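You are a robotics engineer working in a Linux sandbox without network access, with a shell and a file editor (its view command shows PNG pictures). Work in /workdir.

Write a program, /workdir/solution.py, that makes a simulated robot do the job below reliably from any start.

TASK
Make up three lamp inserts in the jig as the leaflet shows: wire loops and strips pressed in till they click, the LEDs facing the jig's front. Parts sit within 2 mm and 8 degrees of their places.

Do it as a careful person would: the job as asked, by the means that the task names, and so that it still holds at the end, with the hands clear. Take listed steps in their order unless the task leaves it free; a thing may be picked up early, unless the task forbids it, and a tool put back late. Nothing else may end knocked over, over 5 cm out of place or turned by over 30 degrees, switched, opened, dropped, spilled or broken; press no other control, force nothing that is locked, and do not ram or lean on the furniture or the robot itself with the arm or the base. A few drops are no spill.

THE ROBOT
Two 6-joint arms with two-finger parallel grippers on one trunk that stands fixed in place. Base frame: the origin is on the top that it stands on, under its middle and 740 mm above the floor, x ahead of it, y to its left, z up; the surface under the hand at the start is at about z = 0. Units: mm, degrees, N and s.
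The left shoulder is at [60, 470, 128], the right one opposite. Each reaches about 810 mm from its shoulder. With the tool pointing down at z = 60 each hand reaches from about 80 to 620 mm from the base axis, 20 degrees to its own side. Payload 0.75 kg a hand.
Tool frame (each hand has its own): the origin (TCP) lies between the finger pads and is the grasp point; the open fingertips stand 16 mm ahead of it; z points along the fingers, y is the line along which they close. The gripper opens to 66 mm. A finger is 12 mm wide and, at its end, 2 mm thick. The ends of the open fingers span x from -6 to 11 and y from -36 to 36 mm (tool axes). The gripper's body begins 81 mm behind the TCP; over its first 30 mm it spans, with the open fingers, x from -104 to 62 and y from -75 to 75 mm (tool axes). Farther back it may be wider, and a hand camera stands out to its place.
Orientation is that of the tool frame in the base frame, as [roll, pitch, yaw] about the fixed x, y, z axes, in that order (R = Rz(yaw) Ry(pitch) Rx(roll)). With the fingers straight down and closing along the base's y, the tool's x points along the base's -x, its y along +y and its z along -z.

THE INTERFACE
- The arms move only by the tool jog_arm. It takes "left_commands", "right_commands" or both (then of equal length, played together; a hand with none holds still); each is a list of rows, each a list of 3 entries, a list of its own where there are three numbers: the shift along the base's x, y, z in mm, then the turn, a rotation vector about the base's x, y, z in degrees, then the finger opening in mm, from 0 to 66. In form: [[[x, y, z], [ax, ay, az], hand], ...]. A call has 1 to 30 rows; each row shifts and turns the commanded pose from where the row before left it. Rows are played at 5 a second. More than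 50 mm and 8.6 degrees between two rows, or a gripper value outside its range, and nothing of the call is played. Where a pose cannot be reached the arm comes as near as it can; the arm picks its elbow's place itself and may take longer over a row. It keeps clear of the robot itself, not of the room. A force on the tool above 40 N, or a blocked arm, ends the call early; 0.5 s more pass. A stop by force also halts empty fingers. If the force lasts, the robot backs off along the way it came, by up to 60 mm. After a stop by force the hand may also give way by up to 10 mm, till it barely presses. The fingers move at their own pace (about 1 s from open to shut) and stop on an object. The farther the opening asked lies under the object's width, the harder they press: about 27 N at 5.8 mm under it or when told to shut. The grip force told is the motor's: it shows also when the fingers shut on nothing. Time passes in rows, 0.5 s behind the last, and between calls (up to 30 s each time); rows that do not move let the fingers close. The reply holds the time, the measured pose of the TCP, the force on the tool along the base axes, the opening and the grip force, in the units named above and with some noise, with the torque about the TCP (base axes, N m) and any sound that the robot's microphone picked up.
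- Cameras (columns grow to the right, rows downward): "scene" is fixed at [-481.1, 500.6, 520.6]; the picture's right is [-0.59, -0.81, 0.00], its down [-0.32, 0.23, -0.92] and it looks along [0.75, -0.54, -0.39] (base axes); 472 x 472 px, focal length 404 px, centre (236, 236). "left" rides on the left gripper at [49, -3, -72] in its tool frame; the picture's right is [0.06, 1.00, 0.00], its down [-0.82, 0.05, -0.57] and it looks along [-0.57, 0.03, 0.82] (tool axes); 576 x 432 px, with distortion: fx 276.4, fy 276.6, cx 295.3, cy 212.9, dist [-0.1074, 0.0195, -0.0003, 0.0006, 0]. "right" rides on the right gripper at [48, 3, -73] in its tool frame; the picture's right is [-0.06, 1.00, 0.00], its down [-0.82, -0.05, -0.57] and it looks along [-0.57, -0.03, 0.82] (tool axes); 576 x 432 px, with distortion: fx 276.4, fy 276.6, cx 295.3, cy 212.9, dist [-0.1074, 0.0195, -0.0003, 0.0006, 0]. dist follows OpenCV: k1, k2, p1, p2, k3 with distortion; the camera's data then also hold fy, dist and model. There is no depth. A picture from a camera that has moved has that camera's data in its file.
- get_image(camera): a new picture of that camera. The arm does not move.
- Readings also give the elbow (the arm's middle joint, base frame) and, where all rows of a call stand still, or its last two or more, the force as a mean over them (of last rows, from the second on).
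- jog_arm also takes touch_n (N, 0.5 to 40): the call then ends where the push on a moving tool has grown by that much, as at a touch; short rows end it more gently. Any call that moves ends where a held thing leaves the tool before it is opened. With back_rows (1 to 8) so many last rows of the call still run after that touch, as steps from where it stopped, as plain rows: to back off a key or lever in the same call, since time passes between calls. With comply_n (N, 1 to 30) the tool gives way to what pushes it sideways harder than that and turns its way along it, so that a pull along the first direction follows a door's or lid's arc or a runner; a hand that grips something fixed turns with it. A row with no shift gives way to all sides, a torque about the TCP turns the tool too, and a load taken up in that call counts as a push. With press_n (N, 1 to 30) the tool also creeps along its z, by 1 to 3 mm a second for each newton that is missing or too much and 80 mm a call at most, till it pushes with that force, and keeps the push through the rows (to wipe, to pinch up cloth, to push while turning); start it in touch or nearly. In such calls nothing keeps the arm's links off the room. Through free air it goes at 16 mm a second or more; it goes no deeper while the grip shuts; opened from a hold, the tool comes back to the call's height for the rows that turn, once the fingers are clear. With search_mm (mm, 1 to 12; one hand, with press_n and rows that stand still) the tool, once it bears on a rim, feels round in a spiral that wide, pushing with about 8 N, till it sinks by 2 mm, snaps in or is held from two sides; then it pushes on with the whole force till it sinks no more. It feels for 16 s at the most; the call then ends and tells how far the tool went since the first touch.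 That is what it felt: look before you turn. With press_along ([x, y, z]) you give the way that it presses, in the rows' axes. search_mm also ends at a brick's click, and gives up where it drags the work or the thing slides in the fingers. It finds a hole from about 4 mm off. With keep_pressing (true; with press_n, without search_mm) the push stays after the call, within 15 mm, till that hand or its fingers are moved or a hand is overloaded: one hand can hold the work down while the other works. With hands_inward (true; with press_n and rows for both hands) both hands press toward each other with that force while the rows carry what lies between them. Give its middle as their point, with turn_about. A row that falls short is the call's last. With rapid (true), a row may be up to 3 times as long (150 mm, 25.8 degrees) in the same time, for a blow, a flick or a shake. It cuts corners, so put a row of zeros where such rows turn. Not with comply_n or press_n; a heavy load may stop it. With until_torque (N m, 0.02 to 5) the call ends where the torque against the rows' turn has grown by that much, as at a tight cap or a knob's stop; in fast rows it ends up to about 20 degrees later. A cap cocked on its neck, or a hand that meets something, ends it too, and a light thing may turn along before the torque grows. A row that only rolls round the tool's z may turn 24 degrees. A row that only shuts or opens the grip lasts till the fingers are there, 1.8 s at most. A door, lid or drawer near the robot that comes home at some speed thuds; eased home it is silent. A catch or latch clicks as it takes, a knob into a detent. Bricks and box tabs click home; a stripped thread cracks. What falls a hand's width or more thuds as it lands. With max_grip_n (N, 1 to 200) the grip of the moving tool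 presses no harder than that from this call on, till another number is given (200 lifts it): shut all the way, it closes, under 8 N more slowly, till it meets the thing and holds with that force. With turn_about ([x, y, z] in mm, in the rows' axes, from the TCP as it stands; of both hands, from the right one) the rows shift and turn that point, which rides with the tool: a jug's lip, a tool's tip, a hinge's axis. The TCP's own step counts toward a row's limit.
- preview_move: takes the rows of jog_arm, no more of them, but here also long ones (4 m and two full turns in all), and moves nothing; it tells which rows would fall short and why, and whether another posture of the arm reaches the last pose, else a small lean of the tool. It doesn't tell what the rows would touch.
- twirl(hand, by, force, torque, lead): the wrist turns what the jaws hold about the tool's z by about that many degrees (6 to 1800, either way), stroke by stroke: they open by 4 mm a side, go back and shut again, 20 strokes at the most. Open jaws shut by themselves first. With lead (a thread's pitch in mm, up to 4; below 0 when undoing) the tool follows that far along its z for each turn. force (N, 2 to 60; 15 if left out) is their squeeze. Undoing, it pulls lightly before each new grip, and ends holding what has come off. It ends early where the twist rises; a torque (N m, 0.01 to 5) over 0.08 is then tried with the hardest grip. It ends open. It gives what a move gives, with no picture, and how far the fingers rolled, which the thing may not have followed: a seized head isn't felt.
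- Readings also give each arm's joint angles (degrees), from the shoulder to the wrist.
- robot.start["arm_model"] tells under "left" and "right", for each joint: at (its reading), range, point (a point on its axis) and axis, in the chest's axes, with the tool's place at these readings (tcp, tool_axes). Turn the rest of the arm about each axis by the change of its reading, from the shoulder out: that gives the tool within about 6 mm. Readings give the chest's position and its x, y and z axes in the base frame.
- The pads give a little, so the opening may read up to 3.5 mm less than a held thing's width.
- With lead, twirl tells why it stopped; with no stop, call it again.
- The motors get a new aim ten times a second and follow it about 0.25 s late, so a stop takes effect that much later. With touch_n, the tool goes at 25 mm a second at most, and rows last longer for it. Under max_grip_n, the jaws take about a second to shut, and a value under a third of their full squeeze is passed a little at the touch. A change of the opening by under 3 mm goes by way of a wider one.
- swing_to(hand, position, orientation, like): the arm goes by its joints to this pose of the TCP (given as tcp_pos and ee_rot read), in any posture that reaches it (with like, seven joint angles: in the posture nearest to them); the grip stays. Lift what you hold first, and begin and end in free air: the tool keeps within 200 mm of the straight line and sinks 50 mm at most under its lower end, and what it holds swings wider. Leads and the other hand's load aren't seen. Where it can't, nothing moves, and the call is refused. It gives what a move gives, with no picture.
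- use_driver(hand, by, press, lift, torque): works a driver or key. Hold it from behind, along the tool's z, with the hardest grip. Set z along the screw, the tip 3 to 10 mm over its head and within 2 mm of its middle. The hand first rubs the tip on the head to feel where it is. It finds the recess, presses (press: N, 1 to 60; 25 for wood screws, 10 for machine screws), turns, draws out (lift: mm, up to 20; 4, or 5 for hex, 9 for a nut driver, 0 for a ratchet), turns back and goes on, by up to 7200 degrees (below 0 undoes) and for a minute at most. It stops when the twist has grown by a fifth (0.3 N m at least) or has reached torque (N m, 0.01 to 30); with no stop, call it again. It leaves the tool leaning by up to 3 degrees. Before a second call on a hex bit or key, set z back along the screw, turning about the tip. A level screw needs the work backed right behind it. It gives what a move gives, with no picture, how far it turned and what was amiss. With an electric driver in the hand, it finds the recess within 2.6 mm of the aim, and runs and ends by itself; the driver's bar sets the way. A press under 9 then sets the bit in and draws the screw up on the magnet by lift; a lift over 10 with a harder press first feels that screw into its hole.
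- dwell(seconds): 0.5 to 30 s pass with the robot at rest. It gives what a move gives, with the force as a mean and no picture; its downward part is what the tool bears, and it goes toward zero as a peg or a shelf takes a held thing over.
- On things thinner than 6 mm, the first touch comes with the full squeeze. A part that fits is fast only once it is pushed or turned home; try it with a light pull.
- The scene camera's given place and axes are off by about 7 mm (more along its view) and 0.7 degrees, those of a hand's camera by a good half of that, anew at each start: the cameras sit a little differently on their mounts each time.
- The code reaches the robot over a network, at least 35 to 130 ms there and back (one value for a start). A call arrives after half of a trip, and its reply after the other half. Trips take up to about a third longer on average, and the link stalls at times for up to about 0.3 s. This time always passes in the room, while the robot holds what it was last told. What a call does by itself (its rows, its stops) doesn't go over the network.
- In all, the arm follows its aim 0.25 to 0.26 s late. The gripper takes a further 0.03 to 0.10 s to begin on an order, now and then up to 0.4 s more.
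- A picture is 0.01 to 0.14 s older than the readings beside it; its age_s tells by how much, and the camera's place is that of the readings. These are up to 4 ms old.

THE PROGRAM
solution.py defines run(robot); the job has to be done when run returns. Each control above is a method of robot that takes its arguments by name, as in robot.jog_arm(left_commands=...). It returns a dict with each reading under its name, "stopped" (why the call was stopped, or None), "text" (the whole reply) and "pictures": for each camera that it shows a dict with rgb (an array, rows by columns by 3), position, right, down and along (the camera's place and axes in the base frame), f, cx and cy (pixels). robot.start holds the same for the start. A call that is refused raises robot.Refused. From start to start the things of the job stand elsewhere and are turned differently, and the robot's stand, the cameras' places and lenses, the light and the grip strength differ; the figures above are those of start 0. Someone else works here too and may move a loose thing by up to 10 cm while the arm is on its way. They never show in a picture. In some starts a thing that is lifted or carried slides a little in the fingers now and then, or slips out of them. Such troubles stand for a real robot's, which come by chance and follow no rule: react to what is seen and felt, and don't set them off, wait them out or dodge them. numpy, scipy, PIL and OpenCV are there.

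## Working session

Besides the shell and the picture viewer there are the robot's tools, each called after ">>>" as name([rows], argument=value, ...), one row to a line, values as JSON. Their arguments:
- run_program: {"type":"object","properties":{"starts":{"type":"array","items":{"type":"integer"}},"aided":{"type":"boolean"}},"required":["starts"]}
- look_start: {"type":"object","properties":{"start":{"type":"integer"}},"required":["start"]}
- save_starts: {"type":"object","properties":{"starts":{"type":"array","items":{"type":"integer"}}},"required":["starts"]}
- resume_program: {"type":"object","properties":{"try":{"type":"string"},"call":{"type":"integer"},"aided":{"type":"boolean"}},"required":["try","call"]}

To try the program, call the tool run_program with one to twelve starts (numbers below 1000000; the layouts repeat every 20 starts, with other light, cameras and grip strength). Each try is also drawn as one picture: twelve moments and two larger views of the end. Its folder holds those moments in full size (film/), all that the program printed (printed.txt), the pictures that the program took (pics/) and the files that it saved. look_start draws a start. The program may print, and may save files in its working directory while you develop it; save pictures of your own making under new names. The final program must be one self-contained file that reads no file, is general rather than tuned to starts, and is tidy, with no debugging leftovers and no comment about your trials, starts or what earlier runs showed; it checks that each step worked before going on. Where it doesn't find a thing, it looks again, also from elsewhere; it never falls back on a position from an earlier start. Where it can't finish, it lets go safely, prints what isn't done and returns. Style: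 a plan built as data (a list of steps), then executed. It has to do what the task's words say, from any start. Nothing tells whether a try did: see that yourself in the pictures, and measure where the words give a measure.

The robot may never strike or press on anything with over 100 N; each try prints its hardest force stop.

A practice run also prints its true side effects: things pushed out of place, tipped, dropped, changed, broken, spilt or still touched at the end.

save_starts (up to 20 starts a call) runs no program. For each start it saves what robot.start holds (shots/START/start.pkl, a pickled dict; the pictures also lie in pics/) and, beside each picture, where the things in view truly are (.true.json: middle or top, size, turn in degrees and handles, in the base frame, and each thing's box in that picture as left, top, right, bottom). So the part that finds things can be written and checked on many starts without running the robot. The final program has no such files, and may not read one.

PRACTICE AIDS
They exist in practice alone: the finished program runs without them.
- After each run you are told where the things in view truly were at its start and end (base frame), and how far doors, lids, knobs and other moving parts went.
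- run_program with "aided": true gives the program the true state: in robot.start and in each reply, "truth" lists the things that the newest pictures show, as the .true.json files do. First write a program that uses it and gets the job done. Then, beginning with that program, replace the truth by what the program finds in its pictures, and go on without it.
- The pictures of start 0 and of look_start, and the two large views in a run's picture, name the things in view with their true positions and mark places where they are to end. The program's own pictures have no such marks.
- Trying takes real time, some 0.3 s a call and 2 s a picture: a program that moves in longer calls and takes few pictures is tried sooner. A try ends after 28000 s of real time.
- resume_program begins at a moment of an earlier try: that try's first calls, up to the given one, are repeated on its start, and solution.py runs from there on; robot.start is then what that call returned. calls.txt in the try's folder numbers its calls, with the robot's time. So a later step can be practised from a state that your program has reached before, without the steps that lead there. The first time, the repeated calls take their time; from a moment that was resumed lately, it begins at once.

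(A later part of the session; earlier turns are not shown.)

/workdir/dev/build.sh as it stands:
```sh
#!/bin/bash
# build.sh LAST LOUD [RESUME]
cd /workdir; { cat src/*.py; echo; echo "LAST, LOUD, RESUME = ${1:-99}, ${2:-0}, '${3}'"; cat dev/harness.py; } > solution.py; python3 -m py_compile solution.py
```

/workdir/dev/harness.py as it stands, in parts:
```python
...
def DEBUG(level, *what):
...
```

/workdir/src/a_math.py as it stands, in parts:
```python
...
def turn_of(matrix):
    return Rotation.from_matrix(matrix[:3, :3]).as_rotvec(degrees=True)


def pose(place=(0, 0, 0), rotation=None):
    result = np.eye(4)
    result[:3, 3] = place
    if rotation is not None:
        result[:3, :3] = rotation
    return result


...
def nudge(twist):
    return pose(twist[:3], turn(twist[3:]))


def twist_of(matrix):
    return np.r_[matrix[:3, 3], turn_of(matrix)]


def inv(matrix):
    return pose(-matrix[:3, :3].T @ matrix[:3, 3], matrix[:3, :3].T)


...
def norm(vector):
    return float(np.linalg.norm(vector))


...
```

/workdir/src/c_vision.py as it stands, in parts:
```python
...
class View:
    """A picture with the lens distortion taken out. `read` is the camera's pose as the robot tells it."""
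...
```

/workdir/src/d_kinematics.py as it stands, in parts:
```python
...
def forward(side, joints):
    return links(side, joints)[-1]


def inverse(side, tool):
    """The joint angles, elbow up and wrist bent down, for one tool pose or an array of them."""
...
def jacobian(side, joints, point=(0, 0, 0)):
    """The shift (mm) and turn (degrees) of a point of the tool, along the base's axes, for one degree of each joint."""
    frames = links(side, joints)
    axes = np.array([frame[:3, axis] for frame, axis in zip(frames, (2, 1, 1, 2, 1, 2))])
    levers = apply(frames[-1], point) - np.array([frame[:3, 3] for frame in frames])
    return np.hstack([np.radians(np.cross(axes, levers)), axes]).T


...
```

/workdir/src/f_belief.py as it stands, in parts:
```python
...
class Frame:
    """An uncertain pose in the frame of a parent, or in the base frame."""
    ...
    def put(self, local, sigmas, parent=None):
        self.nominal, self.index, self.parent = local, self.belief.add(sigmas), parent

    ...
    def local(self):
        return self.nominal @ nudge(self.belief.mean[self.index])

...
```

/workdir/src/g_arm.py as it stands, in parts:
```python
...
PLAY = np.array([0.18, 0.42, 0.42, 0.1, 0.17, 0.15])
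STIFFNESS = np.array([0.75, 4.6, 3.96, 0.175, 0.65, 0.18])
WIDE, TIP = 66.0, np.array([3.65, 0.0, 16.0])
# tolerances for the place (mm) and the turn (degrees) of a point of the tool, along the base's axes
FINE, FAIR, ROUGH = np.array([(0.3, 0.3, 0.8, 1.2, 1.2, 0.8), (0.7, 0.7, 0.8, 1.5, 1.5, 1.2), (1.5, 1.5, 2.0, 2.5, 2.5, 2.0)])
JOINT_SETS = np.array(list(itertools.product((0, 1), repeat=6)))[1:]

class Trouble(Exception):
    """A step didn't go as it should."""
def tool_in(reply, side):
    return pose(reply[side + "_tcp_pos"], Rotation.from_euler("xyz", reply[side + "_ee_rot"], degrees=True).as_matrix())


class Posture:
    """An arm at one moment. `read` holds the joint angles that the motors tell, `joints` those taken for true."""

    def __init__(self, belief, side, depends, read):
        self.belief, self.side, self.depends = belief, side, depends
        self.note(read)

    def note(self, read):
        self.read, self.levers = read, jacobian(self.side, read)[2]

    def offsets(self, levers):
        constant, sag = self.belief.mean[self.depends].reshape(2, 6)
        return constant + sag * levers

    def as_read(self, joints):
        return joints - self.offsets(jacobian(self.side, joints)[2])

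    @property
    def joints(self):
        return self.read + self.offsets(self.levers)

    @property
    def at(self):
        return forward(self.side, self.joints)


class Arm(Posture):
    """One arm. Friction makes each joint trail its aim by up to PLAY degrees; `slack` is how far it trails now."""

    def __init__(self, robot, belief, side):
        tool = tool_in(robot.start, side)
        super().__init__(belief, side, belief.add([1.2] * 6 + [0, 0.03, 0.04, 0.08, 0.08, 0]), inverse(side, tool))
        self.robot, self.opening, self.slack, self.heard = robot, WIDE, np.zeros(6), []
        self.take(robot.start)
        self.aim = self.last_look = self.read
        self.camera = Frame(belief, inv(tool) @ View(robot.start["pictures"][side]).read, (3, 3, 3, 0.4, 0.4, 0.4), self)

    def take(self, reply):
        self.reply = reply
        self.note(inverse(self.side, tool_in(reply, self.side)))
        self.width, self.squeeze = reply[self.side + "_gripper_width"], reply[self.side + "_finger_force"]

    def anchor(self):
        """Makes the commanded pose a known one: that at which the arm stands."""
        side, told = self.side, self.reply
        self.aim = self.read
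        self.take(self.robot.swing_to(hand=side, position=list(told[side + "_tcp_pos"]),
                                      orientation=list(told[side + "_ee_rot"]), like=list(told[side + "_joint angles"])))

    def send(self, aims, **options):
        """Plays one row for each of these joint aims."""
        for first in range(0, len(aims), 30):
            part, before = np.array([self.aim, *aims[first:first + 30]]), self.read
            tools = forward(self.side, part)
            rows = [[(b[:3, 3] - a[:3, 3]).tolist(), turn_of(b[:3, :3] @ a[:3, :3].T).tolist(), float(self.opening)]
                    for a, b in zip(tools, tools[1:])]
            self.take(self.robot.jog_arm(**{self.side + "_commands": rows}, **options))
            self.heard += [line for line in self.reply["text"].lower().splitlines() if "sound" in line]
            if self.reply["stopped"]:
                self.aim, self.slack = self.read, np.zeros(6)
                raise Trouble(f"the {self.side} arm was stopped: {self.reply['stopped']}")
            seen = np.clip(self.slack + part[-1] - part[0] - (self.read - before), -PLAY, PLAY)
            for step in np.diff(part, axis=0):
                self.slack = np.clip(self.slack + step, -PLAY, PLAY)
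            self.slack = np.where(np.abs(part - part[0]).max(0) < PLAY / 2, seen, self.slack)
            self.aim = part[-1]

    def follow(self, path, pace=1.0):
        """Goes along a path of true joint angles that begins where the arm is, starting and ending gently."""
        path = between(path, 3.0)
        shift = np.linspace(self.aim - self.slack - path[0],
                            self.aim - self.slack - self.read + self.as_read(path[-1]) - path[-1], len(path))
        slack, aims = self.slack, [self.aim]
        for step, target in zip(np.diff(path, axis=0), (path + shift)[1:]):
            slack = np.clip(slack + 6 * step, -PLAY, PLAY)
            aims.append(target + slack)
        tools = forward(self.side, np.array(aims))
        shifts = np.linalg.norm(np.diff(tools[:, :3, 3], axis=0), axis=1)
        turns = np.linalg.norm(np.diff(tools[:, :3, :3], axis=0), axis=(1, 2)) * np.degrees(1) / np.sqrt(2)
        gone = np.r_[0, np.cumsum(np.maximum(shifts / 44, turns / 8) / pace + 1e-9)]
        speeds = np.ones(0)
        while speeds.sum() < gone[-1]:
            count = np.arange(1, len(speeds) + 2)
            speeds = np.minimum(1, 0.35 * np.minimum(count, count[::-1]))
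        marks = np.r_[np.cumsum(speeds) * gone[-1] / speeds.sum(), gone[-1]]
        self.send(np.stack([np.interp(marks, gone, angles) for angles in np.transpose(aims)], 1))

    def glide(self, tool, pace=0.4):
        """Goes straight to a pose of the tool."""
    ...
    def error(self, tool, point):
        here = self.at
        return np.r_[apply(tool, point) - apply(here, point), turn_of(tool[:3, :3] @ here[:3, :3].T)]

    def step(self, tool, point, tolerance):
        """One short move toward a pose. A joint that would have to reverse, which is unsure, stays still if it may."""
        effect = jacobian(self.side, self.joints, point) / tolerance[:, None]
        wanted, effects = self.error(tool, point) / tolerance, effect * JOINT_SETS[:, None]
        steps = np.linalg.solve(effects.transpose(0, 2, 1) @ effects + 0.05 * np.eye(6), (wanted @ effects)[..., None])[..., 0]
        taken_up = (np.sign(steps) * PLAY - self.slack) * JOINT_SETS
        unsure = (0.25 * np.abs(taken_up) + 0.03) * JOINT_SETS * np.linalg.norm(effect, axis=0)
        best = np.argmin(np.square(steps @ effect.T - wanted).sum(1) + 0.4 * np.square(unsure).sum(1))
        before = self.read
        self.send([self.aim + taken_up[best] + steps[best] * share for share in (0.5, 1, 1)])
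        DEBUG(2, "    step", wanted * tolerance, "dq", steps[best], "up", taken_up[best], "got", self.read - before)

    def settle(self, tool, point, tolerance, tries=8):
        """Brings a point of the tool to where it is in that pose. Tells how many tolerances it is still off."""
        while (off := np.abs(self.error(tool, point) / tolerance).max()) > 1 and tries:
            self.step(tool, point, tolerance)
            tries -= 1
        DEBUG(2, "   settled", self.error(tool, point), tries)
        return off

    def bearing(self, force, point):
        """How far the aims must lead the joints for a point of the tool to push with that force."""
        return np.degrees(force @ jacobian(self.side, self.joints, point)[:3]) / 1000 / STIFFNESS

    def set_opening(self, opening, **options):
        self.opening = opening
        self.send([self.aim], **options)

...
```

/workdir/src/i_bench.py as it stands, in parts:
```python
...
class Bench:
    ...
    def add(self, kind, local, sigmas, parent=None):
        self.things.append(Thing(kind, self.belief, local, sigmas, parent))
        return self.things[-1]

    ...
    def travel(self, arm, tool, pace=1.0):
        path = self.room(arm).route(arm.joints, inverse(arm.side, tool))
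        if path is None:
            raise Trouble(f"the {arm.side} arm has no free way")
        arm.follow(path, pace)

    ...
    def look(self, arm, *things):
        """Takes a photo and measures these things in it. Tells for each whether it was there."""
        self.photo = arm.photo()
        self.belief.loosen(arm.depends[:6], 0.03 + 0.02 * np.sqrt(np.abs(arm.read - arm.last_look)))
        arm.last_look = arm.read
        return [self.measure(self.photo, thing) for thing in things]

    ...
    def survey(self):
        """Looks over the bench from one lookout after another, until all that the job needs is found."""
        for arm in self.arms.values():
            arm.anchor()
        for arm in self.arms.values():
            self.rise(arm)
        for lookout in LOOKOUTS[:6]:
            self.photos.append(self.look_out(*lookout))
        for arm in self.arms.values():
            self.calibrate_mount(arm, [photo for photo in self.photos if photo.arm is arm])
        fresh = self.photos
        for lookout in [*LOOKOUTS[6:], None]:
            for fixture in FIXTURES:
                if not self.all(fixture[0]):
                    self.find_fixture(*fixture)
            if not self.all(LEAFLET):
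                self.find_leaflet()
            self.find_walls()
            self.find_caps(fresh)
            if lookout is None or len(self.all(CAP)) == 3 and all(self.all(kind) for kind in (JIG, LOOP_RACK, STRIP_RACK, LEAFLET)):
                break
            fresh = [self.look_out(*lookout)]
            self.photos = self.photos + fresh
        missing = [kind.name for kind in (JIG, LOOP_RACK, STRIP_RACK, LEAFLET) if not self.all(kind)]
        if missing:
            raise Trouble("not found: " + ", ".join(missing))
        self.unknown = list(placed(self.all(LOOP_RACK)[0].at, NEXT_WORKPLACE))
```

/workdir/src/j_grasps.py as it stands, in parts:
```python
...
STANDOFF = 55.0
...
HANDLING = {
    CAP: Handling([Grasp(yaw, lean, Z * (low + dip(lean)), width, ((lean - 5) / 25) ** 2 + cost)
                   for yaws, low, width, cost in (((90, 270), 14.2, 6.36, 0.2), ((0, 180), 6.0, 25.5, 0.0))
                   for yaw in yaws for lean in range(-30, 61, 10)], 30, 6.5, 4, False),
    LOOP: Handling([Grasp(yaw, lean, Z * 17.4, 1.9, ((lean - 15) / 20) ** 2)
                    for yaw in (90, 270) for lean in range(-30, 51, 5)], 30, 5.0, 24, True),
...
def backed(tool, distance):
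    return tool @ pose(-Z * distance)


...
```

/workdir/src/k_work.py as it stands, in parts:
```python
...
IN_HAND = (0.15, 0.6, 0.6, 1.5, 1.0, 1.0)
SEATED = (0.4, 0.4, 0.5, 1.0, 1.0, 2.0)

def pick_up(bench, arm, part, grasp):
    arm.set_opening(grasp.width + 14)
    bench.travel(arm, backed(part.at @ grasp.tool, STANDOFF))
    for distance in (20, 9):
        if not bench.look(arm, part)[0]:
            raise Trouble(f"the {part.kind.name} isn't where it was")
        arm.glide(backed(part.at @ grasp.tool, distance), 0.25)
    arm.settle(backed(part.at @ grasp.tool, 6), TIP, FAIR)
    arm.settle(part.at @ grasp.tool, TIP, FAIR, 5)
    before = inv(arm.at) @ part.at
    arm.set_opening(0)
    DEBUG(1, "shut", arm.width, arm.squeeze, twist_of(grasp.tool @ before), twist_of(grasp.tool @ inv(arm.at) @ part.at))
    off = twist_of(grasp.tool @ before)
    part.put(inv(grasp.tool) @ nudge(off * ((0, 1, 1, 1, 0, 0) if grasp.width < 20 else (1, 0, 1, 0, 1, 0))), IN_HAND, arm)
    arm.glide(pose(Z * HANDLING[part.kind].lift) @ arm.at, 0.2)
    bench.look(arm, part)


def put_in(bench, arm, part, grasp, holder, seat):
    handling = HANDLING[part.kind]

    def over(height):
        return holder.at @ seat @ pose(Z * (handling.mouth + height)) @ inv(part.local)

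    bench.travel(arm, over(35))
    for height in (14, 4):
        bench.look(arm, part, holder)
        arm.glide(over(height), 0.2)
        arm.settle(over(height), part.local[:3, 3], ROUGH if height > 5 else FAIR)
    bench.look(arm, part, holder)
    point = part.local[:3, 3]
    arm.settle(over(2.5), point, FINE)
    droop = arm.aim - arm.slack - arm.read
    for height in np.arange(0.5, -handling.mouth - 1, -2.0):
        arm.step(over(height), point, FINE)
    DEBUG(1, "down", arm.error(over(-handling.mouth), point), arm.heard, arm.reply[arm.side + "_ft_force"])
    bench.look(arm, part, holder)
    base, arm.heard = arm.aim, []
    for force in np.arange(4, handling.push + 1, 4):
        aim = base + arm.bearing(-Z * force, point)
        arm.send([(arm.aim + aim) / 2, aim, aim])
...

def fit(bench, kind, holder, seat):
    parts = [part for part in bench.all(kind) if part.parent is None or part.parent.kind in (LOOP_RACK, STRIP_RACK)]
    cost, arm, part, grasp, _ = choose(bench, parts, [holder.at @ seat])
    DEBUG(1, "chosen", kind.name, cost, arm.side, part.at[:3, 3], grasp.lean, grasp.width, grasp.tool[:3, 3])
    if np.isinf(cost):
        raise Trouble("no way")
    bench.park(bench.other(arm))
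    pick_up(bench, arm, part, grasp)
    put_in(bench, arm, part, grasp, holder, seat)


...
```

```bash
cd /workdir; python3 - <<'E'
f='/workdir/src/g_arm.py'
t=open(f).read()
def sub(a,b):
    global t
    assert t.count(a)==1,(a,t.count(a)); t=t.replace(a,b)
def span(a,b,new):
    global t
    i=t.index(a); j=t.index(b,i); t=t[:i]+new+t[j:]
span('PLAY = ','STIFFNESS','''SIGNS = {"left": np.array([-1, 1, 1, -1, 1, -1]), "right": np.ones(6)}
SCATTER = np.array([0.08, 0.06, 0.06, 0.12, 0.12, 0.08])
''')
span('FINE, FAIR','JOINT_SETS','''FINE, FAIR, ROUGH = np.array([(0.4, 0.4, 1.0, 1.5, 1.5, 1.0), (0.8, 0.8, 0.9, 1.5, 1.5, 1.2), (1.5, 1.5, 2.0, 2.0, 2.0, 2.0)])
''')
sub('''class Posture:''','''def joints_in(reply, side):
    """The joint angles that agree best with the told angles and the told pose, which are both rounded."""
    told = np.delete(reply[side + "_joint angles"], 2) * SIGNS[side]
    tool, rough, weights = tool_in(reply, side), forward(side, told), np.repeat([20.0, 15.0], 3)
    effect = jacobian(side, told) * weights[:, None]
    off = np.r_[tool[:3, 3] - rough[:3, 3], turn_of(tool[:3, :3] @ rough[:3, :3].T)] * weights
    return told + np.linalg.solve(effect.T @ effect + 900 * np.eye(6), effect.T @ off)


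class Posture:''')
span('class Arm(Posture)','    def follow','''class Arm(Posture):
    """One arm. Friction makes each joint trail its aim by up to `play` degrees; `slack` is how far it trails now."""

    def __init__(self, robot, belief, side):
        super().__init__(belief, side, belief.add([1.2] * 6 + [0, 0.03, 0.04, 0.08, 0.08, 0]), joints_in(robot.start, side))
        self.robot, self.opening, self.slack, self.heard = robot, WIDE, np.zeros(6), []
        self.take(robot.start)
        self.aim = self.last_look = self.read
        mount = inv(tool_in(robot.start, side)) @ View(robot.start["pictures"][side]).read
        self.camera = Frame(belief, mount, (3, 3, 3, 0.4, 0.4, 0.4), self)

    @property
    def play(self):
        return np.array([0.2, 0.08 * abs(self.levers[1]), 0.46, 0.15, 0.11, 0.17])

    def take(self, reply):
        self.reply = reply
        self.note(joints_in(reply, self.side))
        self.width, self.squeeze = reply[self.side + "_gripper_width"], reply[self.side + "_finger_force"]
        self.heard += [line for line in reply["text"].lower().splitlines() if "sound" in line]
        if reply["stopped"]:
            self.aim, self.slack = self.read, np.zeros(6)
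            raise Trouble(f"the {self.side} arm was stopped: {reply['stopped']}")

    def swing(self, aim):
        """Gives the joints these aims exactly, which rows of poses can't do."""
        tool, before, sent, play = forward(self.side, aim), self.read, aim - self.aim, self.play
        angles = Rotation.from_matrix(tool[:3, :3]).as_euler("xyz", degrees=True)
        self.take(self.robot.swing_to(hand=self.side, position=tool[:3, 3].tolist(), orientation=angles.tolist(),
                                      like=np.insert(aim * SIGNS[self.side], 2, 0).tolist()))
        moved = self.read - before
        slack = np.clip(self.slack + sent - moved, -play, play)
        self.aim, self.slack = aim, np.where(moved * sent > 0.03, (slack + np.sign(moved) * play) / 2, slack)

    def send(self, aims, **options):
        """Plays one row for each of these joint aims."""
        for first in range(0, len(aims), 30):
            part = np.array([self.aim, *aims[first:first + 30]])
            tools = forward(self.side, part)
            rows = [[(b[:3, 3] - a[:3, 3]).tolist(), turn_of(b[:3, :3] @ a[:3, :3].T).tolist(), float(self.opening)]
                    for a, b in zip(tools, tools[1:])]
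            self.take(self.robot.jog_arm(**{self.side + "_commands": rows}, **options))
            for step in np.diff(part, axis=0):
                self.slack = np.clip(self.slack + step, -self.play, self.play)
            self.aim = part[-1]

''')
sub('''        slack, aims = self.slack, [self.aim]
''','''        slack, play, aims = self.slack, self.play, [self.aim]
''')
sub('slack + 6 * step, -PLAY, PLAY)','slack + 6 * step, -play, play)')
sub('marks = np.r_[np.cumsum(speeds) * gone[-1] / speeds.sum(), gone[-1]]','marks = np.cumsum(speeds) * gone[-1] / speeds.sum()')
span('    def step(','    def settle','''    def advance(self, steps):
        """Turns the joints by these small angles, first taking up the slack of those that have to move."""
        before = self.read
        self.swing(self.aim + steps + (np.sign(steps) * self.play - self.slack) * (steps != 0))
        DEBUG(2, "      dq", steps, "got", self.read - before, self.reply["time_s"])

    def step(self, tool, point, tolerance):
        """One short move toward a pose. Each joint that moves adds scatter, the more so if it reverses, so few do."""
        effect = jacobian(self.side, self.joints, point) / tolerance[:, None]
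        wanted, effects = self.error(tool, point) / tolerance, effect * JOINT_SETS[:, None]
        steps = np.linalg.solve(effects.transpose(0, 2, 1) @ effects + 0.05 * np.eye(6), (wanted @ effects)[..., None])[..., 0]
        scatter = (SCATTER + 0.12 * np.abs(np.sign(steps) * self.play - self.slack)) * JOINT_SETS * np.linalg.norm(effect, axis=0)
        DEBUG(2, "    step", wanted * tolerance)
        self.advance(steps[np.argmin(np.square(steps @ effect.T - wanted).sum(1) + 0.6 * np.square(scatter).sum(1))])

    def shoulder_turn(self, joints, point, height):
        """The turn of the shoulder alone that raises a point of the tool by that much."""
        return np.eye(6)[1] * height / jacobian(self.side, joints, point)[2, 1]

''')
open(f,'w').write(t)
f='/workdir/src/i_bench.py'
t=open(f).read()
sub('arm.anchor()','arm.swing(arm.read)')
open(f,'w').write(t)
f='/workdir/src/k_work.py'
t=open(f).read()
span('def pick_up','def fit(','''def pick_up(bench, arm, part, grasp):
    arm.opening = grasp.width + 14
    bench.travel(arm, backed(part.at @ grasp.tool, STANDOFF))
    for distance in (13, 0):
        if not bench.look(arm, part)[0]:
            raise Trouble(f"the {part.kind.name} isn't where it was")
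        arm.settle(backed(part.at @ grasp.tool, distance), TIP, FAIR * (2.5 if distance else 1), 5)
    before = inv(arm.at) @ part.at
    arm.set_opening(0)
    DEBUG(1, "shut", arm.width, arm.squeeze, twist_of(grasp.tool @ before), twist_of(grasp.tool @ inv(arm.at) @ part.at))
    off = twist_of(grasp.tool @ before)
    part.put(inv(grasp.tool) @ nudge(off * ((0, 1, 1, 1, 0, 0) if grasp.width < 20 else (1, 0, 1, 0, 1, 0))), IN_HAND, arm)
    arm.glide(pose(Z * HANDLING[part.kind].lift) @ arm.at, 0.2)


def put_in(bench, arm, part, grasp, holder, seat):
    handling = HANDLING[part.kind]

    def over(height):
        """The tool's pose from which the shoulder alone lowers the part by that height into the holder's mouth."""
        entered = inverse(arm.side, holder.at @ seat @ pose(Z * (handling.mouth - 1)) @ inv(part.local))
        return forward(arm.side, entered + arm.shoulder_turn(entered, part.local[:3, 3], height + 1))

    bench.travel(arm, over(30))
    bench.look(arm, part, holder)
    arm.settle(over(7), part.local[:3, 3], ROUGH)
    bench.look(arm, part, holder)
    point = part.local[:3, 3]
    arm.settle(over(2.5), point, FINE)
    bench.look(arm, part, holder)
    point = part.local[:3, 3]
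    arm.settle(over(2.5), point, FINE)
    droop = arm.aim - arm.slack - arm.read

    def left():
        return arm.error(holder.at @ seat @ inv(part.local), point)

    arm.advance(arm.shoulder_turn(arm.joints, point, left()[2] + handling.mouth - 3))
    DEBUG(1, "entered", left(), arm.heard, arm.reply[arm.side + "_ft_force"])
    for _ in range(int(handling.mouth / 3)):
        arm.advance(np.linalg.solve(jacobian(arm.side, arm.joints, point), (0, 0, -3, 0, 0, 0)))
        DEBUG(1, "down", left(), arm.heard, arm.reply[arm.side + "_ft_force"])
    bench.look(arm, part, holder)
    base = arm.aim
    for force in np.arange(3, handling.push + 1, 3):
        if arm.heard:
            break
        arm.swing(base + arm.bearing(-Z * force, point))
        DEBUG(1, "press", force, left(), arm.heard, arm.reply[arm.side + "_ft_force"])
    arm.heard = []
    arm.swing(arm.read + droop)
    arm.slack = np.zeros(6)
    DEBUG(1, "eased", left(), arm.heard, arm.reply[arm.side + "_ft_force"])
    bench.look(arm, part, holder)
    arm.set_opening(grasp.width + 6)
    part.put(seat, SEATED, holder)
    arm.glide(backed(arm.at, 35), 0.2)
    bench.look(arm, holder, part)
    DEBUG(1, "seated", twist_of(inv(seat) @ part.local))


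''')
open(f,'w').write(t)
E
dev/build.sh 6 0
```

```text
(no output)
```

>>> run_program(starts=[0])

```text
start 0: the program ran to its end; ended at 236 s after 205 calls; force stops 0; side effects: none; picture: runs/012_start0/film.png
truly, at the start (base frame, mm): switch cap middle [193.0, 202.0, 11.0], turned -19.0 degrees; switch cap middle [97.0, 8.0, 11.0], turned 22.0 degrees; switch cap middle [232.0, 391.0, 11.0], turned -173.0 degrees; wire loop middle [239.0, -229.0, 24.0], turned -90.0 degrees; light strip middle [367.0, 348.0, 156.0], turned 180.0 degrees; wire loop middle [291.0, -229.0, 24.0], turned -90.0 degrees; light strip middle [367.0, 290.0, 156.0], turned 180.0 degrees; wire loop middle [291.0, -274.0, 24.0], turned -90.0 degrees; wire loop middle [291.0, -321.0, 24.0], turned -90.0 degrees; light strip middle [367.0, 232.0, 156.0], turned 180.0 degrees; led stick middle [357.0, -532.0, 44.0], turned -90.0 degrees; insert leaflet middle [498.0, -73.0, 133.0], turned -74.0 degrees; battery middle [313.0, -532.0, 35.0], turned -90.0 degrees; led stick middle [357.0, -580.0, 44.0], turned -90.0 degrees; battery middle [313.0, -580.0, 35.0], turned -90.0 degrees; white knob middle [220.0, -510.0, 8.0], turned -90.0 degrees
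truly, at the end (base frame, mm): switch cap middle [267.0, -90.0, 23.0], turned -180.0 degrees; switch cap middle [266.0, 90.0, 23.0], turned 180.0 degrees; switch cap middle [267.0, 0.0, 26.0], turned -178.0 degrees; wire loop middle [257.0, 90.0, 28.0], turned 2.0 degrees; light strip middle [367.0, 348.0, 156.0], turned 180.0 degrees; wire loop middle [281.0, 90.0, 28.0], turned -1.0 degrees; light strip middle [367.0, 290.0, 156.0], turned 180.0 degrees; light strip middle [367.0, 232.0, 156.0], turned 180.0 degrees; insert leaflet middle [498.0, -73.0, 133.0], turned -74.0 degrees
[0] == 0 survey () wall 0
[16] == 1 fit_cap (0,) wall 34
[58] == 2 fit_cap (1,) wall 107
[88] == 3 fit_cap (2,) wall 156
[124] == 4 fit_loop (2, -1) wall 234
[169] == 5 fit_loop (2, 1) wall 336
calls 205 pics 46 wall 417 cpu 23
```

```bash
cd /workdir; sed -n '9,$p' runs/012_start0/notes.txt | sed 's/  */ /g; s/ prior.*//' | awk -F'[][]' '$2>=58 && $2<=88 || $2>=124' | cut -c1-170
```

```text
[58] see ring True 0.77 inn [ 0.06 0.21 0.14 -0.21 0.28 0.28]
[58] see cap True 0.75 inn [ 0.25 -0.13 0.75 0.82 0.01 -0.44]
[58] seated [ 0.19 0.04 0.2 0.62 0.02 -0.39]
[58] == 2 fit_cap (1,) wall 107
[58] chosen cap 0.04 left [233.78 387.92 -0. ] 0 25.50 [ 3.65 0. 22. ]
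[61] see cap True 0.80 inn [ 0.23 -0.28 0.12 0.17 0.06 -1.17]
[61] step [ -5.44 1.93 -51.19 0.68 1.81 -1.19]
[62] dq [-0.17 8.02 4.99 0. -8.71 0.69] got [ 0.03 7.71 5.05 -0.16 -8.87 1.19] 89.90
[62] step [ 4.85 -2.48 -3.48 -0.9 -1.74 -0.09]
[63] dq [ 0. 0. 0.73 0. -2.8 0.08] got [-0.23 0.43 0.6 0.16 -2.54 0.21] 90.80
[63] settled [ 1.02 -0.24 0.39 -0.35 -0.34 0.45] 3
[64] see cap True 0.74 inn [ 0.24 -1.05 -0.41 0.24 0.01 -0.12]
[64] step [ 0.66 0.65 -12.99 -0.46 -0.25 0.43]
[65] dq [ 0.28 2.31 1.34 0. -3.8 -0.16] got [-0.05 2.73 1.23 0.04 -3.89 -0.12] 92.00
[65] step [ 0.61 0.81 0.76 -0.5 -0.31 0.41]
[66] dq [ 0.3 -0.19 0. 0. 0. -0.11] got [ 0.48 0.09 0.16 -0.09 -0.23 0.01] 92.90
[66] step [ 0.52 -0.62 1.66 -0.45 -0.36 -0.13]
[67] dq [ 0. -0.44 0. -0.13 0. 0.19] got [ 0.05 -0.32 0.02 -0.16 0.02 -0.01] 93.70
[67] settled [ 0.23 -0.2 0.67 -0.22 -0.16 -0.29] 2
[68] shut 25.60 26.50 [-0.22 0.25 0.67 0.24 0.13 -0.29] [-0.02 -0.09 -0.15 0.03 -0.01 -0.44]
[71] see cap True 0.80 inn [ 0.04 0.04 -0.64 0.2 0.31 -0.53]
[71] see ring True 0.83 inn [ 0.06 -0.03 -0.01 -0.09 -0.02 0.99]
[71] step [ -0.86 5.82 -16.2 2.25 1.09 0.71]
[72] dq [ 0. 1.76 0. 0.37 0.77 -0.7 ] got [-0.01 1.23 -0.19 0.52 0.69 -0.62] 101.80
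[72] step [-1.13 1.77 -5.96 0.47 0.87 0.26]
[73] dq [ 0. 0.65 0. -0.12 0.24 -0.21] got [-0. 0.81 0.03 -0.12 0.52 -0.19] 102.70
[73] settled [ 0.65 -1.39 1.5 -0.74 0.24 0.04] 6
[74] see cap True 0.81 inn [ 0.02 0.04 -0.05 0.2 -0. 0.02]
[74] see ring True 0.87 inn [0.17 0.44 0.31 0.06 0.14 0.6 ]
[74] step [ 0.16 -0.88 -2.64 -0.24 0.4 0.14]
[75] dq [ 0. 0.47 -0.32 0. 0. -0.1 ] got [-0. 0.58 -0.03 -0. -0.01 -0. ] 104.20
[75] step [ 0.53 -1.66 2.37 -0.73 0.19 0.14]
[76] dq [ 0. 0. -0.34 0. 0. -0.15] got [-0. -0.02 -0.25 0. 0.05 -0.3 ] 105.00
[76] step [ 0.1 -0.57 0.97 -0.54 0.28 -0.15]
[77] dq [ 0. 0. -0.11 0. 0. 0.14] got [-0. 0.02 -0.05 0. -0.16 -0. ] 105.80
[77] settled [-0.21 0.17 0.95 -0.37 0.35 -0.15] 5
[78] see cap True 0.82 inn [ 0.05 -0.03 -0.03 -0.04 -0.16 -0.04]
[78] see ring True 0.88 inn [ 0.1 -0.19 0.09 -0.14 0.15 0.03]
[78] settled [-0.3 0.28 0.96 -0.37 0.3 -0.14] 8
[79] dq [0. 0.5 0. 0. 0. 0. ] got [ 0.01 0.42 -0.47 -0.19 0.42 0.01] 107.20
[79] entered [-0.06 1.38 -6.62 -0.27 0.15 -0.18] [] [-4.6, 10.9, 2.8]
[80] dq [-0. 0.2 0.25 0. -0.44 -0. ] got [-0.03 -0.01 0.1 0.06 -0.39 -0.01] 108.10
[80] down [-0.43 2.28 -6.23 -0.02 0.32 -0.15] [] [1.8, -4.4, 11.8]
[81] dq [-0. 0.2 0.24 0. -0.44 -0. ] got [ 0.03 -0.16 0.37 -0.01 -0.39 0.01] 108.90
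[81] down [-0.57 2.03 -5.82 0.15 0.39 -0.17] [] [-0.2, 1.2, 10.4]
[82] see cap True 0.83 inn [ 0.4 0.01 0. 0.24 -2.03 0.19]
[82] see ring True 0.85 inn [-0.01 0.1 -0.08 -0.08 0.08 -0.11]
[83] press 3 [-0.69 1.65 -5.76 0.11 -0.01 -0.19] [] [-0.6, 2.4, 11.5]
[84] eased [-0.58 1.52 -5.77 0.06 -0.05 -0.2 ] [] [-0.3, 1.3, -0.6]
[85] see cap True 0.82 inn [ 0.4 0.05 -0.03 0.24 -1.95 0.23]
[85] see ring True 0.83 inn [-0.07 -0.04 -0.04 -0.15 0.06 -0.09]
[88] see ring True 0.47 inn [ 0.02 0.18 0.66 0.06 0.17 -0.34]
[88] see cap False 0.69 inn [ 0.81 1.01 3.91 3.8 -4.02 0.19]
[88] seated [0. 0. 0. 0. 0. 0.]
[88] == 3 fit_cap (2,) wall 156
[88] chosen cap 5.62 left [88.23 6.67 0. ] 30 25.50 [ 4.84 -0. 24.18]
[124] see ring True 0.73 inn [ 0.1 0.06 -0.21 -0.13 0.06 -0.26]
[124] see cap True 0.70 inn [ 0.61 -0.14 0.53 0.34 0.38 -0.06]
[124] seated [ 0.13 -0.1 0.08 0.27 0.32 -0.06]
[124] == 4 fit_loop (2, -1) wall 234
[124] chosen loop 0.00 right [ 229.84 -321.43 11.97] 15 1.90 [ 0. 0.62 33.8 ]
[127] see loop True 0.84 inn [-4.4 3.54 -5.45 -0.54 3.37 -0.87]
[127] step [ 5.74 -2.37 -49.44 -2.15 0.04 -0.06]
[128] dq [-1.52 8.31 4.13 -1.41 -8.28 0.93] got [-0.87 8.7 4.23 -1.59 -8.62 1.49] 162.40
[128] step [ 5.76 2.44 0.4 1.37 -2.44 -0.5 ]
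[129] dq [ 0. 0.15 0. -1.45 -1.31 1.25] got [-0.07 0.32 0.17 -1.74 -1.46 1.3 ] 163.30
[129] settled [-0.07 1.04 1.03 1. -0.92 -0.55] 3
[130] see loop True 0.84 inn [-0.85 1.06 -1.01 0.56 0.32 -0.36]
[130] step [ 2.69 -0.09 -12.42 0.7 -0.6 -0.71]
[131] dq [ 0. 2.13 1.35 -1.83 -3.49 2.67] got [ 0.03 2.22 1.55 -1.88 -3.64 2.61] 164.50
[131] step [ 1.26 0.72 0.99 0.71 -0.08 -0.31]
[132] dq [-0.23 -0.25 0. 0. -0.3 0.18] got [-0.04 -0.16 0.01 -0.18 -0.36 0.59] 165.30
[132] settled [ 0.12 -0.46 0.25 0.2 0.27 0.08] 3
[133] shut 1.40 27.20 [-0.41 -0.05 0.23 0.27 -0.19 0.09] [-0.26 0.39 0.51 0.28 -0.14 0.21]
[136] see loop True 0.80 inn [ 0.02 0.39 0.13 -0.04 -0.09 -0.04]
[136] see cap True 0.67 inn [-1.12 1.07 0.53 -0.21 -0.43 0.14]
[136] step [ 0.42 -0.89 -18.34 -1.53 0.76 -0.09]
[137] dq [ 0. 2.02 -0.46 -0.19 0. 0.16] got [ 0.16 2.22 -0.98 -0.62 0.2 -0. ] 173.80
[137] settled [-0.28 -0.9 -0.76 0.03 0.77 -0.38] 7
[138] see loop True 0.76 inn [ 0.06 0.26 0.13 -0.18 -0.13 -0.19]
[138] see cap True 0.64 inn [-0.09 -0.01 -0.39 -0.08 -0.14 0.09]
[138] step [-0.47 -1.6 -5.53 -0.42 0.99 -0.32]
[139] dq [0. 0.51 0. 0. 0.19 0.21] got [ 0.03 0.8 -0.39 0.1 0.75 0.08] 175.00
[139] step [ 1.23 0.43 1.09 0.6 0.42 -0.32]
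[140] dq [ 0. 0. 0. -0.25 -0.24 0.4 ] got [-0.02 0.06 -0.06 -0.1 -0.57 0.3 ] 175.90
[140] step [-0.34 -1.55 0.89 0.12 0.67 0.03]
[141] dq [ 0. 0. 0. 0. 0.38 -0.17] got [-0. -0.05 0.03 -0.3 0.74 0.11] 176.70
[141] step [-0.14 1.63 1.29 0.89 0.62 0.02]
[142] dq [ 0. 0. 0. 0.22 -0.37 0. ] got [ 0.02 0.08 -0.18 -0.08 -0.1 0.01] 177.60
[142] step [-0.64 0.65 1.01 0.74 0.77 0. ]
[143] dq [ 0. 0. 0. 0.23 -0.09 0. ] got [ 0.01 0.05 -0.05 0.39 -0.62 -0.02] 178.40
[143] step [-0.26 -2.33 0.62 0.03 0.66 0.1 ]
[144] dq [ 0. 0. 0. -0.19 0.55 0. ] got [ 0.01 -0.03 0.03 -0.2 0.53 0. ] 179.20
[144] settled [ 0.06 -0.07 0.98 0.59 0.63 0.01] 2
[145] see loop True 0.76 inn [-0.01 0.08 0.11 -0.18 0.18 -0.08]
[145] see cap True 0.65 inn [ 0.16 -0.09 0.14 -0.28 -0.04 0.1 ]
[145] step [-0.07 0. 1.1 0.66 0.67 0.05]
[146] dq [0. 0. 0. 0. 0. 0.08] got [ 0.01 0.02 0. 0. -0.09 0. ] 180.50
[146] step [-0.08 -0.33 1.22 0.59 0.69 0.05]
[147] dq [0. 0. 0. 0. 0. 0.08] got [ 0. -0. 0.02 0. 0.01 0. ] 181.30
[147] step [ 0.02 -0.23 1.31 0.62 0.68 0.05]
[148] dq [0. 0. 0. 0. 0. 0.01] got [ 0. 0.01 0. -0. -0. -0. ] 182.20
[148] step [ 0.02 -0.22 1.41 0.62 0.68 0.05]
[149] dq [0. 0. 0. 0. 0. 0.01] got [ 0.02 0.01 0.01 -0.02 -0. 0. ] 183.00
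[149] step [ 0.13 -0.22 1.5 0.64 0.69 0.03]
[150] dq [ 0. 0. 0. 0. 0. -0.06] got [ 0. 0.01 0. -0. -0. -0. ] 183.90
[150] step [ 0.13 -0.21 1.6 0.64 0.69 0.03]
[151] dq [ 0. 0. 0. 0. 0. -0.06] got [ 0.01 0.01 -0.03 0. -0.02 0. ] 184.70
[151] step [ 0.13 -0.42 1.5 0.61 0.7 0.03]
[152] dq [ 0. 0. 0. 0. 0. -0.06] got [0.01 0.01 0.01 0. 0. 0. ] 185.60
[152] step [ 0.23 -0.41 1.6 0.62 0.7 0.02]
[153] dq [ 0. 0. 0. 0. 0. -0.13] got [ 0.01 0.01 -0.01 0.1 -0. -0.11] 186.40
[153] settled [ 0.68 -0.62 1.62 0.58 0.63 -0.07] 0
[154] dq [0. 0.37 0. 0. 0. 0. ] got [-0. 0.21 -0. -0.1 -0.11 0. ] 187.30
[154] entered [ 0.03 -1.09 -3.72 0.4 0.82 -0.08] [] [1.4, 1.8, 2.3]
[155] dq [-0. 0.14 0.32 0.02 -0.46 -0.04] got [ 0. 0.3 0.09 0.12 -0.51 -0.1 ] 188.10
[155] down [ 0.03 -2.17 -0.48 0.26 0.78 -0.11] [] [0.1, 1.1, 3.2]
[156] see loop True 0.72 inn [ 0.02 0.05 0.08 0.12 0.12 -0.06]
[156] see cap True 0.62 inn [ 0.01 -0.16 -0.38 -0.13 -0.03 0.17]
[157] press 3 [ 0.34 -0.64 2.63 0.68 0.66 -0.05] [] [-0.8, -0.5, 2.7]
[158] press 6 [ 0.37 -0.64 2.89 0.82 0.72 -0.14] [] [-2.5, -7.0, 6.0]
[159] press 9 [ 0.38 -0.92 2.89 0.83 0.7 -0.07] [] [2.8, 7.7, 12.0]
[160] press 12 [ 0.36 -0.77 3.04 0.91 0.98 -0.21] [] [-1.0, 0.0, 11.5]
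[161] press 15 [ 0.46 -0.89 3.06 0.9 0.98 -0.22] [] [2.3, 9.3, 16.8]
[162] press 18 [ 0.7 -0.94 3.12 0.98 1.17 -0.43] [] [1.2, 4.6, 16.7]
[163] press 21 [ 0.73 -0.46 3.31 1.27 1.5 -0.66] [] [-2.2, -2.3, 17.1]
[164] press 24 [ 0.74 -0.56 3.4 1.31 1.57 -0.7 ] [] [5.5, 13.5, 25.7]
[165] eased [ 0.55 -0.44 1.17 1.38 1.61 -0.59] [] [-3.3, -8.9, -2.1]
[166] see loop True 0.61 inn [ 0.11 -0.19 0.1 0.13 0.17 -0.22]
[166] see cap True 0.64 inn [0.69 0.46 0.77 0.26 0.92 0.92]
[169] see cap True 0.66 inn [-0.43 0.71 0.8 -0.05 -0.07 0.86]
[169] see loop True 0.88 inn [-0.07 -0.11 -0.02 -0.23 0.45 0.23]
[169] seated [-0.02 -0.01 0.01 0. 0.13 0.18]
[169] == 5 fit_loop (2, 1) wall 336
[169] chosen loop 0.00 right [ 229.56 -276.83 11.97] 15 1.90 [ 0. 0.62 33.8 ]
[172] see loop True 0.82 inn [ 1.65 -0.06 0.55 0.06 3.11 -0.69]
[172] step [ 7.82 -3.71 -49.27 -4.53 0.4 -0.54]
[173] dq [-1.63 8.78 2.67 -1.56 -6.01 0.78] got [-0.87 8.44 3.19 -2.09 -6.18 1.7 ] 206.50
[173] step [ 5.64 4.54 -0.33 0.44 -1.58 -0.54]
[174] dq [ 0. 0.3 0. -1.38 -1.69 1.19] got [-0.28 0.35 0.06 -1.19 -1.68 1.09] 207.40
[174] settled [ 0.06 1.12 0.46 -0.56 -0.39 -0.34] 3
[175] see loop True 0.85 inn [-1.05 0.66 -0.65 0.46 0.43 -0.21]
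[175] step [ 3.16 -0.32 -12.82 -0.93 -0.24 -0.46]
[176] dq [ 0. 3.18 0. -1.49 -1.42 1.77] got [-0.04 3.21 0.05 -1.61 -1.37 1.91] 208.50
[176] step [ 0.07 0.89 0.28 0.77 -0.28 0.06]
[177] dq [ 0. 0. 0. 0. -0.24 0.1 ] got [-0.01 0.22 0.02 -0.12 -0.1 0.09] 209.40
[177] step [-0.13 1.1 1.24 0.91 -0.28 0.05]
[178] dq [ 0.16 -0.31 0. 0. 0. 0.23] got [ 0. -0.02 -0.03 -0.1 0.05 0.41] 210.30
[178] step [-0.44 1.12 0.97 0.84 -0.18 0.39]
[179] dq [ 0.22 -0.25 0. 0. 0. 0. ] got [ 0.02 -0.26 0. 0.43 0.03 0.01] 211.20
[179] settled [ 0.53 0.44 0.11 0.48 -0.34 0.67] 1
[180] shut 1.40 27.10 [ 0.6 -0.63 0.14 -0.37 -0.49 0.65] [-0.14 -0.25 -0.13 -0.23 -0.3 0.59]
[183] see loop True 0.79 inn [ 0.04 0.5 -0.12 0.05 0.08 -0.17]
[183] see cap True 0.65 inn [ 0.34 0.75 0.23 -0.18 0.2 0.75]
[183] step [ -1.83 -1.13 -17.18 -1.96 0.53 0.13]
[184] dq [ 0. 1.76 -0.15 0.34 0. -0.23] got [ 0.02 1.81 -0.62 0.19 0.05 -0.11] 219.20
[184] step [-0.95 -1.49 -2.34 -0.87 -0.06 0.04]
[185] dq [0. 0.19 0. 0. 0.36 0. ] got [ 0.03 0.28 -0.07 -0.19 0.33 0. ] 220.10
[185] settled [-0.8 -0.02 0.44 -0.31 -0.08 -0.06] 6
[186] see loop True 0.82 inn [-0.09 0.27 0.08 1.12 0.74 0.09]
[186] see cap True 0.64 inn [-0.04 -0.26 -0.17 -0.2 -0.01 0.58]
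[186] step [-1.07 -0.62 -4.11 -0.54 0.16 0.06]
[187] dq [0. 0.43 0. 0.21 0. 0. ] got [ 0.01 0.42 -0.01 0.19 0.08 -0.01] 221.30
[187] settled [ 0.07 0. 0.12 -0.16 -0.19 0.07] 7
[188] see loop True 0.76 inn [-0.02 0.21 0.11 0.83 0.3 -0.01]
[188] see cap True 0.62 inn [-0.34 -0.91 1.33 -0.39 -0.03 0.34]
[188] step [ 0.33 0.62 1.43 0.11 -0.22 0.12]
[189] dq [ 0. 0. -0.16 0. 0. -0.17] got [ 0.03 0.19 -0.48 -0.02 0.32 -0. ] 222.60
[189] settled [ 0.3 -0.18 0.84 0.14 -0.22 0.06] 7
[190] dq [0. 0.45 0. 0. 0. 0. ] got [ 0.01 0.5 -0.16 0.13 -0.36 -0.08] 223.40
[190] entered [ 0.11 -2.18 -2.82 -0.24 -0.18 0.03] [] [-2.2, -5.8, 0.7]
[191] dq [-0. 0.15 0.3 0.02 -0.45 -0.05] got [ 0.01 0.04 0.76 0.19 -0.91 -0.52] 224.30
[191] down [ 0.74 -2.16 1.32 -0.4 -0.17 -0.34] [] [0.3, 2.1, 2.3]
[192] see loop True 0.80 inn [ 0.11 0.14 0.03 -0.07 -0.24 -0.29]
[192] see cap True 0.56 inn [ 0.49 0.06 -1.08 0.03 -0.01 -0.87]
[193] press 3 [ 0.05 -1.51 2.99 -0.3 -0.28 -0.37] [] [1.4, 3.5, 5.8]
[194] press 6 [-0.04 -1.12 3.15 -0.18 -0.17 -0.54] [] [-0.1, 0.4, 7.1]
[195] press 9 [-0.04 -0.92 3.19 -0.02 0.06 -0.7 ] [] [-2.4, -4.5, 8.2]
[196] press 12 [-0.02 -0.93 3.26 0.11 0.11 -0.78] [] [1.3, 3.2, 14.3]
[197] press 15 [-0.13 -0.41 3.39 0.31 0.36 -0.95] [] [-1.3, -0.9, 13.6]
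[198] press 18 [-0.09 -0.54 3.58 0.44 0.37 -1. ] [] [1.8, 9.2, 19.5]
[199] press 21 [-0.17 -0.48 3.67 0.4 0.53 -1.05] [] [2.0, 9.7, 23.2]
[200] press 24 [-0.26 -0.39 3.9 0.55 0.89 -1.2 ] [] [1.6, 7.8, 23.6]
[201] eased [-0.45 0.03 3.18 0.61 0.99 -1.34] [] [-1.1, -1.5, 0.4]
[202] see loop True 0.80 inn [ 0.12 0.11 0.03 -0.27 -0.07 -0.27]
[202] see cap True 0.58 inn [-0.17 0.73 -0.62 -0.6 0.08 -0.76]
[205] see cap True 0.67 inn [ 0.14 -0.04 0.42 -0.28 -0.04 -0.55]
[205] see loop True 0.82 inn [ 0.06 -0.09 0.06 0.05 -0.14 1.79]
[205] seated [-0.02 -0.03 0.03 0.05 -0. 1.01]
```

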